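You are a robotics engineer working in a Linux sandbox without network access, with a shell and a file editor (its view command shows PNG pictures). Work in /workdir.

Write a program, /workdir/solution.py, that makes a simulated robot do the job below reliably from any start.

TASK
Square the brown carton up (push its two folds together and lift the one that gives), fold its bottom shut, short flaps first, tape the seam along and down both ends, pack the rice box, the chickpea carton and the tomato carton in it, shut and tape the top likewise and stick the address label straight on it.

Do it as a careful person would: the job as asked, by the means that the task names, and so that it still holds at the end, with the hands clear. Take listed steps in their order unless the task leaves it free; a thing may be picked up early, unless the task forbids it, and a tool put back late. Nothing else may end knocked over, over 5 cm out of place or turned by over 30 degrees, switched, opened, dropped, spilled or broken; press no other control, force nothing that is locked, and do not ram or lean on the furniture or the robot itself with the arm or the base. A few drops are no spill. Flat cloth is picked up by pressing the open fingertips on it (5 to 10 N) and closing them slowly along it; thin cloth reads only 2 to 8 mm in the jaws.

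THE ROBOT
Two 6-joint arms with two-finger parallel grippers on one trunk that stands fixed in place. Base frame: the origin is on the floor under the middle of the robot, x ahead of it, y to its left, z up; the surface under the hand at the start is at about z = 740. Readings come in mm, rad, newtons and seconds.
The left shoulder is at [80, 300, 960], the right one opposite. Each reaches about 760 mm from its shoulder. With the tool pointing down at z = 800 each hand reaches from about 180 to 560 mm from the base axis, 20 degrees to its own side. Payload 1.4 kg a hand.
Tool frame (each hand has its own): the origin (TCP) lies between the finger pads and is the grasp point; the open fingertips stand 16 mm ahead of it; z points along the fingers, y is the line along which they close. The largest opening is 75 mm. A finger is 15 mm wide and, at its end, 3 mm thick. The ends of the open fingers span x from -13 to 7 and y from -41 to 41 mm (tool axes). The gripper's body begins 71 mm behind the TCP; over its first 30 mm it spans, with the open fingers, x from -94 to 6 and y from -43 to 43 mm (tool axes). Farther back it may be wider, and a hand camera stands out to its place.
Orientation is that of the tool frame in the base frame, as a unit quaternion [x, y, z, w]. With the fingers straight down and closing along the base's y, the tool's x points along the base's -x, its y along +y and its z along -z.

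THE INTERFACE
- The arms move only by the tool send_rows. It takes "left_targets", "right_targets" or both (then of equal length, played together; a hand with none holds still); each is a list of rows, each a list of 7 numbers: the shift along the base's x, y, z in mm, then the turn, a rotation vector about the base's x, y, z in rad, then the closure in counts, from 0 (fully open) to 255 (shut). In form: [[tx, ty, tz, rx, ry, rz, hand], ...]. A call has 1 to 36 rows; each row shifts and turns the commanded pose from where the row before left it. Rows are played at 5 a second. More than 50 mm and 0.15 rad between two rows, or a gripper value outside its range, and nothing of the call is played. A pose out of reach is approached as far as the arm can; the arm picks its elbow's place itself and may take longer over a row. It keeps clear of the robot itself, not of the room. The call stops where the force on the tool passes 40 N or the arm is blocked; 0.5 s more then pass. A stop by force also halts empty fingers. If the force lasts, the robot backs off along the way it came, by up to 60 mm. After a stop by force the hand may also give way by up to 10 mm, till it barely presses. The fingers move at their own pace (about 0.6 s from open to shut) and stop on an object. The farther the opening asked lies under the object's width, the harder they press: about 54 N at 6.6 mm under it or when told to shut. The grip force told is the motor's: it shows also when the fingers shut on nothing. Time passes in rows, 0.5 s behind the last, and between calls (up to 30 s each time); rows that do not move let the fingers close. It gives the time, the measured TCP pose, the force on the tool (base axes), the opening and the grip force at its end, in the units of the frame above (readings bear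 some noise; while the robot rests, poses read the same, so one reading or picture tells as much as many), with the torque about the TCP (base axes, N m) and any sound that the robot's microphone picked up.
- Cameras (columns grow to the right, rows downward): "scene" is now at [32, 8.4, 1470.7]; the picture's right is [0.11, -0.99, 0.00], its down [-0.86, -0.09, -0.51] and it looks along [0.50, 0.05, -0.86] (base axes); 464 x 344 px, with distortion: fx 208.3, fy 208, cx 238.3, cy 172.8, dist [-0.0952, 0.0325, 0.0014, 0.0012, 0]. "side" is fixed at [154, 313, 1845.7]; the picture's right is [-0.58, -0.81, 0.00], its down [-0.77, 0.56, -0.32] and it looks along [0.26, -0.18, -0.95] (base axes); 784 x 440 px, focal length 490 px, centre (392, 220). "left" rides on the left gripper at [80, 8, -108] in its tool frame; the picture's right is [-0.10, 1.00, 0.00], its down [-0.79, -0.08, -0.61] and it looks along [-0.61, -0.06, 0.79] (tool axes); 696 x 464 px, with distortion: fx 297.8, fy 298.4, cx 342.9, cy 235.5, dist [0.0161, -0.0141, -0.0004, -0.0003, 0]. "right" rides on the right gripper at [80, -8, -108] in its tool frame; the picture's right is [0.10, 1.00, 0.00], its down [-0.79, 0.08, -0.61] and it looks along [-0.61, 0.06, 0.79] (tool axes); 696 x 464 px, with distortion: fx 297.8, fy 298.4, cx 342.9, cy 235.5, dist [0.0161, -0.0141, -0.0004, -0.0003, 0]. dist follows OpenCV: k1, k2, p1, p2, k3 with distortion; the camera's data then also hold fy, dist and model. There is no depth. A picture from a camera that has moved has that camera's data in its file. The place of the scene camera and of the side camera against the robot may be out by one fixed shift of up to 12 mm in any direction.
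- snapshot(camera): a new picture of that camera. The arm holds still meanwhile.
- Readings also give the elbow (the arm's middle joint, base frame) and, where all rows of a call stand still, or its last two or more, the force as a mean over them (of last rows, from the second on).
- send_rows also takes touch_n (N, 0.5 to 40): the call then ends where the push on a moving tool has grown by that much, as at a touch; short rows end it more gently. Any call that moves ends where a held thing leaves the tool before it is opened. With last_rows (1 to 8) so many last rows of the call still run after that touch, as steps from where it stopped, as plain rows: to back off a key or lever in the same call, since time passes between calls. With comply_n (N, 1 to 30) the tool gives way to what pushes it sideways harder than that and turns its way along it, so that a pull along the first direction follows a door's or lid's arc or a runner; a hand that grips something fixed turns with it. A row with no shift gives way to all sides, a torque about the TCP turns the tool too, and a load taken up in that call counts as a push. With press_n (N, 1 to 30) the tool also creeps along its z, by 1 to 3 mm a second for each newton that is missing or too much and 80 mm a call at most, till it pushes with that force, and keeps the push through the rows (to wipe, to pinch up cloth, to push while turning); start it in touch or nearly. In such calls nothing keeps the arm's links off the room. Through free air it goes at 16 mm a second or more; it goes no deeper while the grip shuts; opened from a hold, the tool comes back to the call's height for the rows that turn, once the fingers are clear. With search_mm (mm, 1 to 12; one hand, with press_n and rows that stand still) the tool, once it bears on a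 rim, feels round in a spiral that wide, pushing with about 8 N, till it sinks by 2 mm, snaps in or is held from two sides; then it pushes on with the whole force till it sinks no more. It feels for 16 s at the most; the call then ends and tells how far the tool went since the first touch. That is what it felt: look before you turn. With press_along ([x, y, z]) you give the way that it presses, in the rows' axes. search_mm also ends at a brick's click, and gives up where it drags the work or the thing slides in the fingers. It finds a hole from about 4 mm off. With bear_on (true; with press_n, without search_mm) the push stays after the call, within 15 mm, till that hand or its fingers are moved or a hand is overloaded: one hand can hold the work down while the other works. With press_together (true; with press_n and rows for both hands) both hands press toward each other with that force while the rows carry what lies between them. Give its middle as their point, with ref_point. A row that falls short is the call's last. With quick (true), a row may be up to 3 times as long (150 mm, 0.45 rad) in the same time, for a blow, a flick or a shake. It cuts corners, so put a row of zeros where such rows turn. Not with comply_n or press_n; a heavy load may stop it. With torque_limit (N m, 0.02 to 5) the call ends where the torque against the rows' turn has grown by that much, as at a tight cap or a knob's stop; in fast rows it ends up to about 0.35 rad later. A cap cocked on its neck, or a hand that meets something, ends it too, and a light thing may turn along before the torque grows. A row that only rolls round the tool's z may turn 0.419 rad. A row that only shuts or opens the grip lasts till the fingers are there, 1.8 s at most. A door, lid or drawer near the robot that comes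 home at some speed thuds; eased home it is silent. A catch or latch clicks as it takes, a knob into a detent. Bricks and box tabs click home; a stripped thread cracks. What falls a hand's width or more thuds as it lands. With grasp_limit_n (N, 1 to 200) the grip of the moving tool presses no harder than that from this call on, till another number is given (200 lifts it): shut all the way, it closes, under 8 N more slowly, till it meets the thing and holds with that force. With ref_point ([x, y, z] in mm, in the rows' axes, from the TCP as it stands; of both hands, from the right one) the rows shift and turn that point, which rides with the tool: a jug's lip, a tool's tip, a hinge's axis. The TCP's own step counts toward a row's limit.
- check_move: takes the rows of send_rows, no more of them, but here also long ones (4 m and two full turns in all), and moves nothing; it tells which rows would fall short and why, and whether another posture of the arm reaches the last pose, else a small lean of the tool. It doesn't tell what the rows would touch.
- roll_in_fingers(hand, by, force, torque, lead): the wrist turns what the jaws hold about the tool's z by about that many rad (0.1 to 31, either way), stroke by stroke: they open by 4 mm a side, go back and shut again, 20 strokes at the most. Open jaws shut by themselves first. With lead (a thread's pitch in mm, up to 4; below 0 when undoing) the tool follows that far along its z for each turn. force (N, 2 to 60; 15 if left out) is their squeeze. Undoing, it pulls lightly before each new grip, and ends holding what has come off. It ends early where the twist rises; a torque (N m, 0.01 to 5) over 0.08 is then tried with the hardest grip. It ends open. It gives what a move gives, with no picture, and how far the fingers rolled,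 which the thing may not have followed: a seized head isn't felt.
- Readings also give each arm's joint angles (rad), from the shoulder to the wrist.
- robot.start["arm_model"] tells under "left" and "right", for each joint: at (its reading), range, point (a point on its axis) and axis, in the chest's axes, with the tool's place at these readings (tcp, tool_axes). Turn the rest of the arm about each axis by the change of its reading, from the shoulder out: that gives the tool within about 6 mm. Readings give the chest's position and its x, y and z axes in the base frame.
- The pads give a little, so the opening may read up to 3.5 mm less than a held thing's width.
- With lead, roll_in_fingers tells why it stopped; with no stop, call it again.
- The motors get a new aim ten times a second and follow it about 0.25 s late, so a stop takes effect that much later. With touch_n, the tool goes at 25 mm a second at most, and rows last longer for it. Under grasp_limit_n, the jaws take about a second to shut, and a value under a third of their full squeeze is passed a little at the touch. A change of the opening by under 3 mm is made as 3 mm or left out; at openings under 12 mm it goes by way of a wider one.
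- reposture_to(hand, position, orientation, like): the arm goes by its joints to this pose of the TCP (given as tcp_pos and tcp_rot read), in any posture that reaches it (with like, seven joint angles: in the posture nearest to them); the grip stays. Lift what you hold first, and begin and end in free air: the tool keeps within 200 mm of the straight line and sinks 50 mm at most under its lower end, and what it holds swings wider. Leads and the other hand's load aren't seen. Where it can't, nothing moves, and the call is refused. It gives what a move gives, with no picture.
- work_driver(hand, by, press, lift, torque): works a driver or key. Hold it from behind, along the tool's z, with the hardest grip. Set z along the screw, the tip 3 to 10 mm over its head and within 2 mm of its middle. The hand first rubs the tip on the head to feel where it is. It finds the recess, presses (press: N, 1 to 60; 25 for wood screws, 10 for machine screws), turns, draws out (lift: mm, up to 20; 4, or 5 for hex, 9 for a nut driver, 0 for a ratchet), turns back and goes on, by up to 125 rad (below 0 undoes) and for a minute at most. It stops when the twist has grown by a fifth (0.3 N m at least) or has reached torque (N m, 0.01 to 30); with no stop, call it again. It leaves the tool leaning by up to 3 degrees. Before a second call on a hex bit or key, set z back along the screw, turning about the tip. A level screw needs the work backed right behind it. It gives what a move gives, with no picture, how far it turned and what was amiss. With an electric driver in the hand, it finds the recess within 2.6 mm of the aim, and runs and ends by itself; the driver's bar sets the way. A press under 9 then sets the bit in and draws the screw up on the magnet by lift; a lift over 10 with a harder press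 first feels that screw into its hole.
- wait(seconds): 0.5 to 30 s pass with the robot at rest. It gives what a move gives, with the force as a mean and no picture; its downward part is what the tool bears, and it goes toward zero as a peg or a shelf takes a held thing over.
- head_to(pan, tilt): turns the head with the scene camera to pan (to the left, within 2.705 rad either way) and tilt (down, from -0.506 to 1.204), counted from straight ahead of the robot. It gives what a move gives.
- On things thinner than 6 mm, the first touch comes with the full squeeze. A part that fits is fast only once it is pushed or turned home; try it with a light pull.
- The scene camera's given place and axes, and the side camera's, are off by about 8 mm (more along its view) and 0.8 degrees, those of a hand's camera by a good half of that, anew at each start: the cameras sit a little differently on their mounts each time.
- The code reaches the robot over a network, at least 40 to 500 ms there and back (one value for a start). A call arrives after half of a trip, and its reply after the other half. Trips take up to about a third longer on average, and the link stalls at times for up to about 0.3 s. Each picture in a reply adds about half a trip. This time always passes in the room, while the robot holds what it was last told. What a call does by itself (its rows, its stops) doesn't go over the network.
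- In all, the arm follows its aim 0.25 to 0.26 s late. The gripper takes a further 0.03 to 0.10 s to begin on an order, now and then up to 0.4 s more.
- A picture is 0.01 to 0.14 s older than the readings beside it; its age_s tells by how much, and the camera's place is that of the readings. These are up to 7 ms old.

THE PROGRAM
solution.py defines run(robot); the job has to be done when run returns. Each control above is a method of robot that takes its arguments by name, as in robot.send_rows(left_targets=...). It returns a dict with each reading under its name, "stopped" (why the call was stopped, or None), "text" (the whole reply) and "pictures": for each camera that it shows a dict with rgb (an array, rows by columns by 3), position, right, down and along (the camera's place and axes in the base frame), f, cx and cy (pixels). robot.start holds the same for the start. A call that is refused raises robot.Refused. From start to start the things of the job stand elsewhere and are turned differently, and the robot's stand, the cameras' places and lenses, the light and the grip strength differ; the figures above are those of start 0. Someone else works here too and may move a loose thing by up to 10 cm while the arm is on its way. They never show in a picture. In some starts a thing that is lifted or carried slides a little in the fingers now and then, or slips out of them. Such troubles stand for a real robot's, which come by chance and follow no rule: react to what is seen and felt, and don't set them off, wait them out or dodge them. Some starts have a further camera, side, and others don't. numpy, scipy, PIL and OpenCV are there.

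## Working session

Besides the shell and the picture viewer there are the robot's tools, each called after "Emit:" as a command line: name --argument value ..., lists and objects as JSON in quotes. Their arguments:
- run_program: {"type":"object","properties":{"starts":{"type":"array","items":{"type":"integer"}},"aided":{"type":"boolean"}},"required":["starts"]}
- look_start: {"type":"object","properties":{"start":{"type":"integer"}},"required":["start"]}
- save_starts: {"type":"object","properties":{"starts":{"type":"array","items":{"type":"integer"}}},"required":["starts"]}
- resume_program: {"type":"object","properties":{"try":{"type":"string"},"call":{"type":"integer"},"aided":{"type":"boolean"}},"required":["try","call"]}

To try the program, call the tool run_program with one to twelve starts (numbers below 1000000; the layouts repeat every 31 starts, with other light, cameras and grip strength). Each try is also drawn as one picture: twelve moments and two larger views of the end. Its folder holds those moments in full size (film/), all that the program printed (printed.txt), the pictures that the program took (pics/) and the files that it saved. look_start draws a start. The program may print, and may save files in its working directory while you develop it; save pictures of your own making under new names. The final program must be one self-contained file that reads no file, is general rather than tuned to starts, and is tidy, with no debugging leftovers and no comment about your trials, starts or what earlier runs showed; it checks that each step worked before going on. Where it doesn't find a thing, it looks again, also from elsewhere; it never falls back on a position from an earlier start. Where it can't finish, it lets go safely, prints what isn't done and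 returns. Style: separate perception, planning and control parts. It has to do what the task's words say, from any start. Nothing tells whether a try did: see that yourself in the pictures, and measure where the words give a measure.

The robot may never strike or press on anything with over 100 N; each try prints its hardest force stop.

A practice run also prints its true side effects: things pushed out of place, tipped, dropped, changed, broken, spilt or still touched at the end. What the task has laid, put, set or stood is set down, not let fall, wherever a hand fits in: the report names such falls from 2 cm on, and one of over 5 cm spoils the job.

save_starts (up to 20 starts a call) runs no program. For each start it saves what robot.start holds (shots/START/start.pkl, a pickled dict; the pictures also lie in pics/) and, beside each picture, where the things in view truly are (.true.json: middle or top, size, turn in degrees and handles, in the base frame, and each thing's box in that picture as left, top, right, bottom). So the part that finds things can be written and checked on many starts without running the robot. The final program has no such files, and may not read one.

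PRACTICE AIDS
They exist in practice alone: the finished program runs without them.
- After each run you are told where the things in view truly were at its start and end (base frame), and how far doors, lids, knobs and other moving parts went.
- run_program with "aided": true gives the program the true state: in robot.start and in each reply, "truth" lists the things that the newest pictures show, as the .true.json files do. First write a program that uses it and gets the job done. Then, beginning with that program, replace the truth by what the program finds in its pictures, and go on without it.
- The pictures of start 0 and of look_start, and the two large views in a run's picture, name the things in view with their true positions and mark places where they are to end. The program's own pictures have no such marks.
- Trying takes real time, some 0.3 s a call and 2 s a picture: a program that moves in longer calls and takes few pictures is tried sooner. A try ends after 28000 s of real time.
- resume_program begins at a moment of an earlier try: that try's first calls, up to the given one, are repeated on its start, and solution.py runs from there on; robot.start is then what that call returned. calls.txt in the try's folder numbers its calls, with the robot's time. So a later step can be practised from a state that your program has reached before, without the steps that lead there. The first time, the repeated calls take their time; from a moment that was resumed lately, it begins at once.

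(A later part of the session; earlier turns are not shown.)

View /workdir/v/a.png

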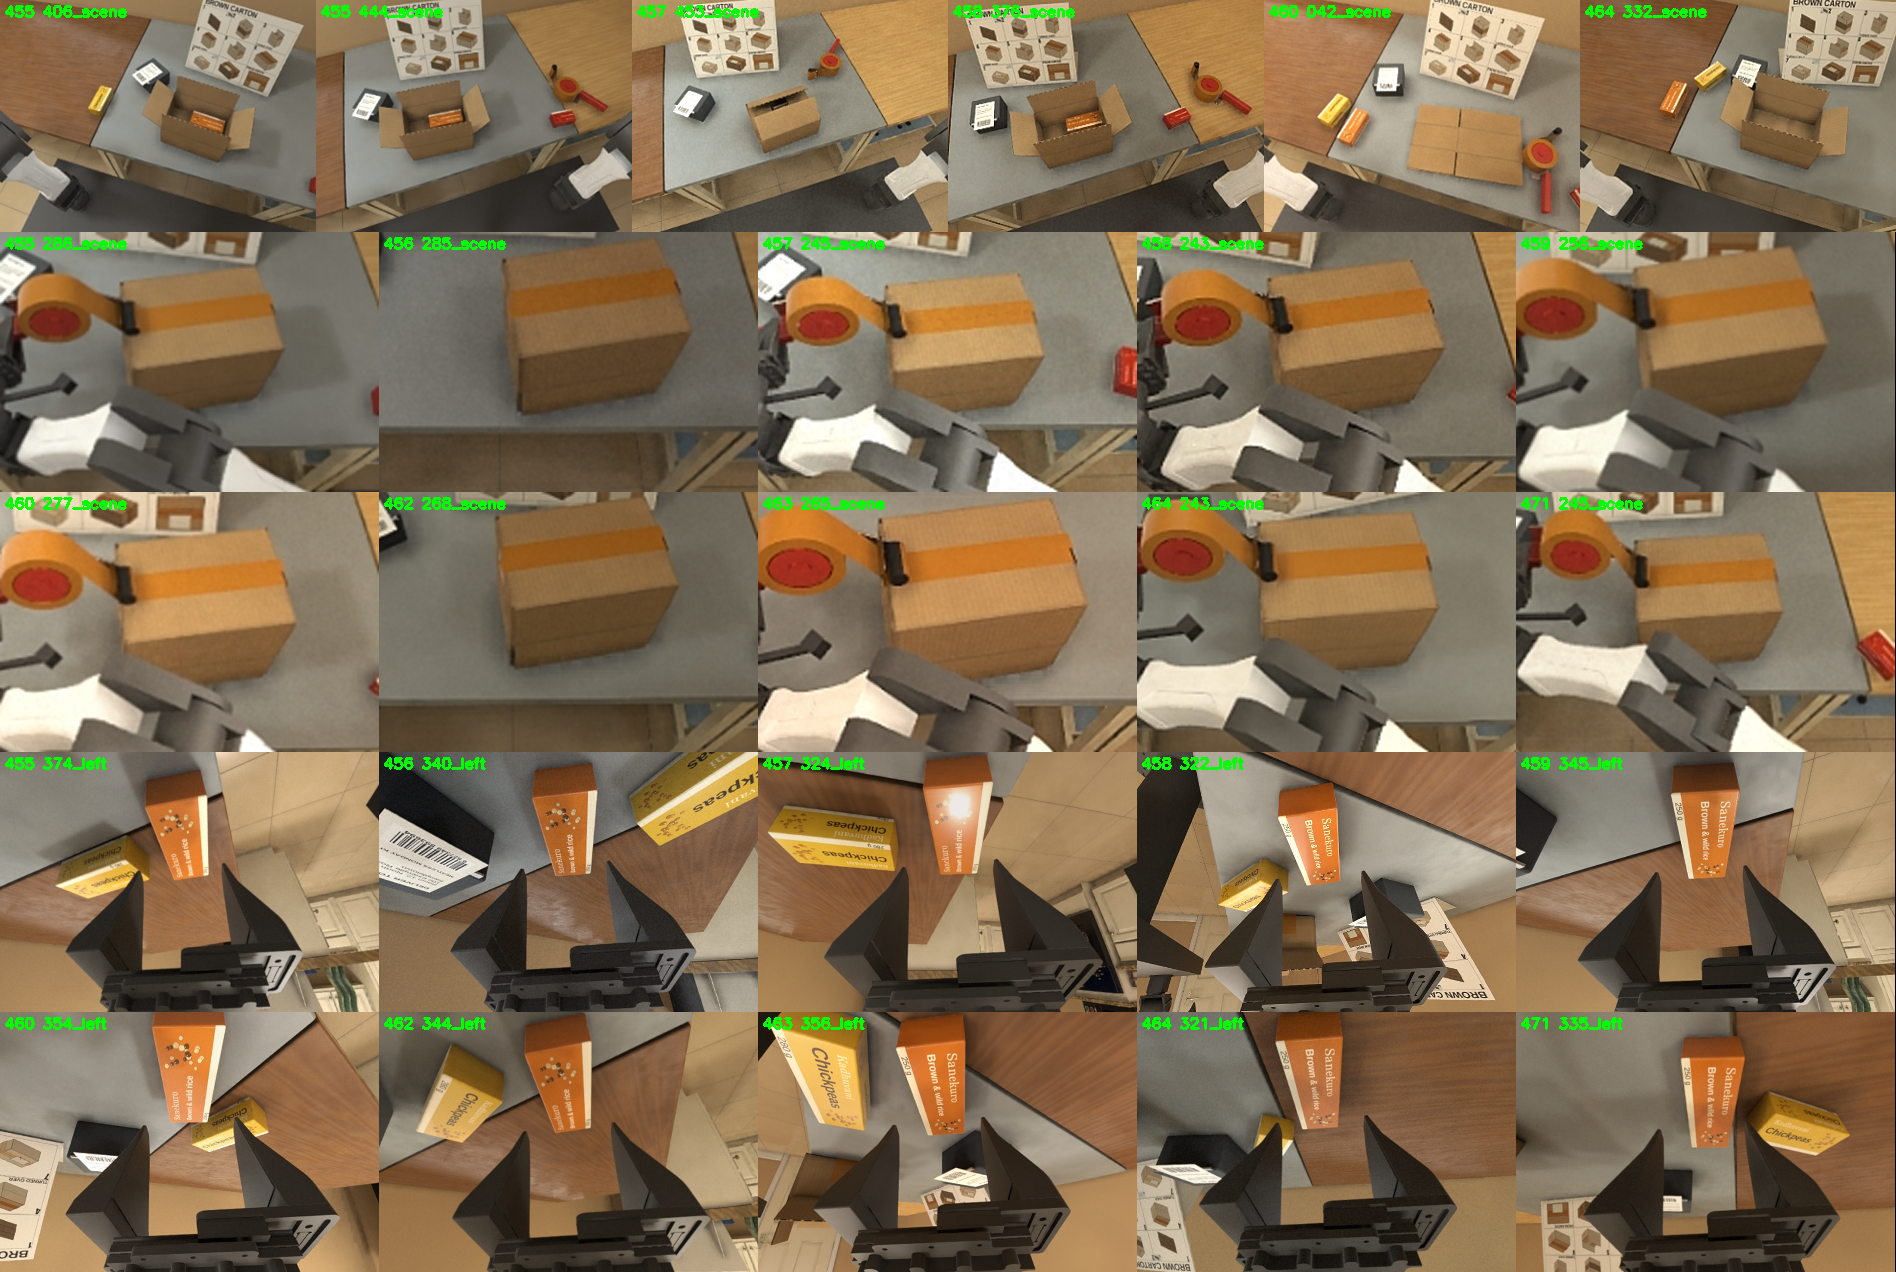

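```bash
cd /workdir && (cmp solution.py $(find . -name clean_v15.py | head -1) && echo identical) ; python3 -m py_compile solution.py && echo compiles; wc -l solution.py; grep -n "print(" solution.py; grep -nE "[^_a-z.]open\(|np\.load|pickle|imread|truth" solution.py | head
```

```text
identical
compiles
2746 solution.py
2740:            print("Not done: %s (%s)." % ("; ".join(name for name, _ in steps[k:]), failure))
2746:            print("Not done: %s (%s)." % (what, failure))
```

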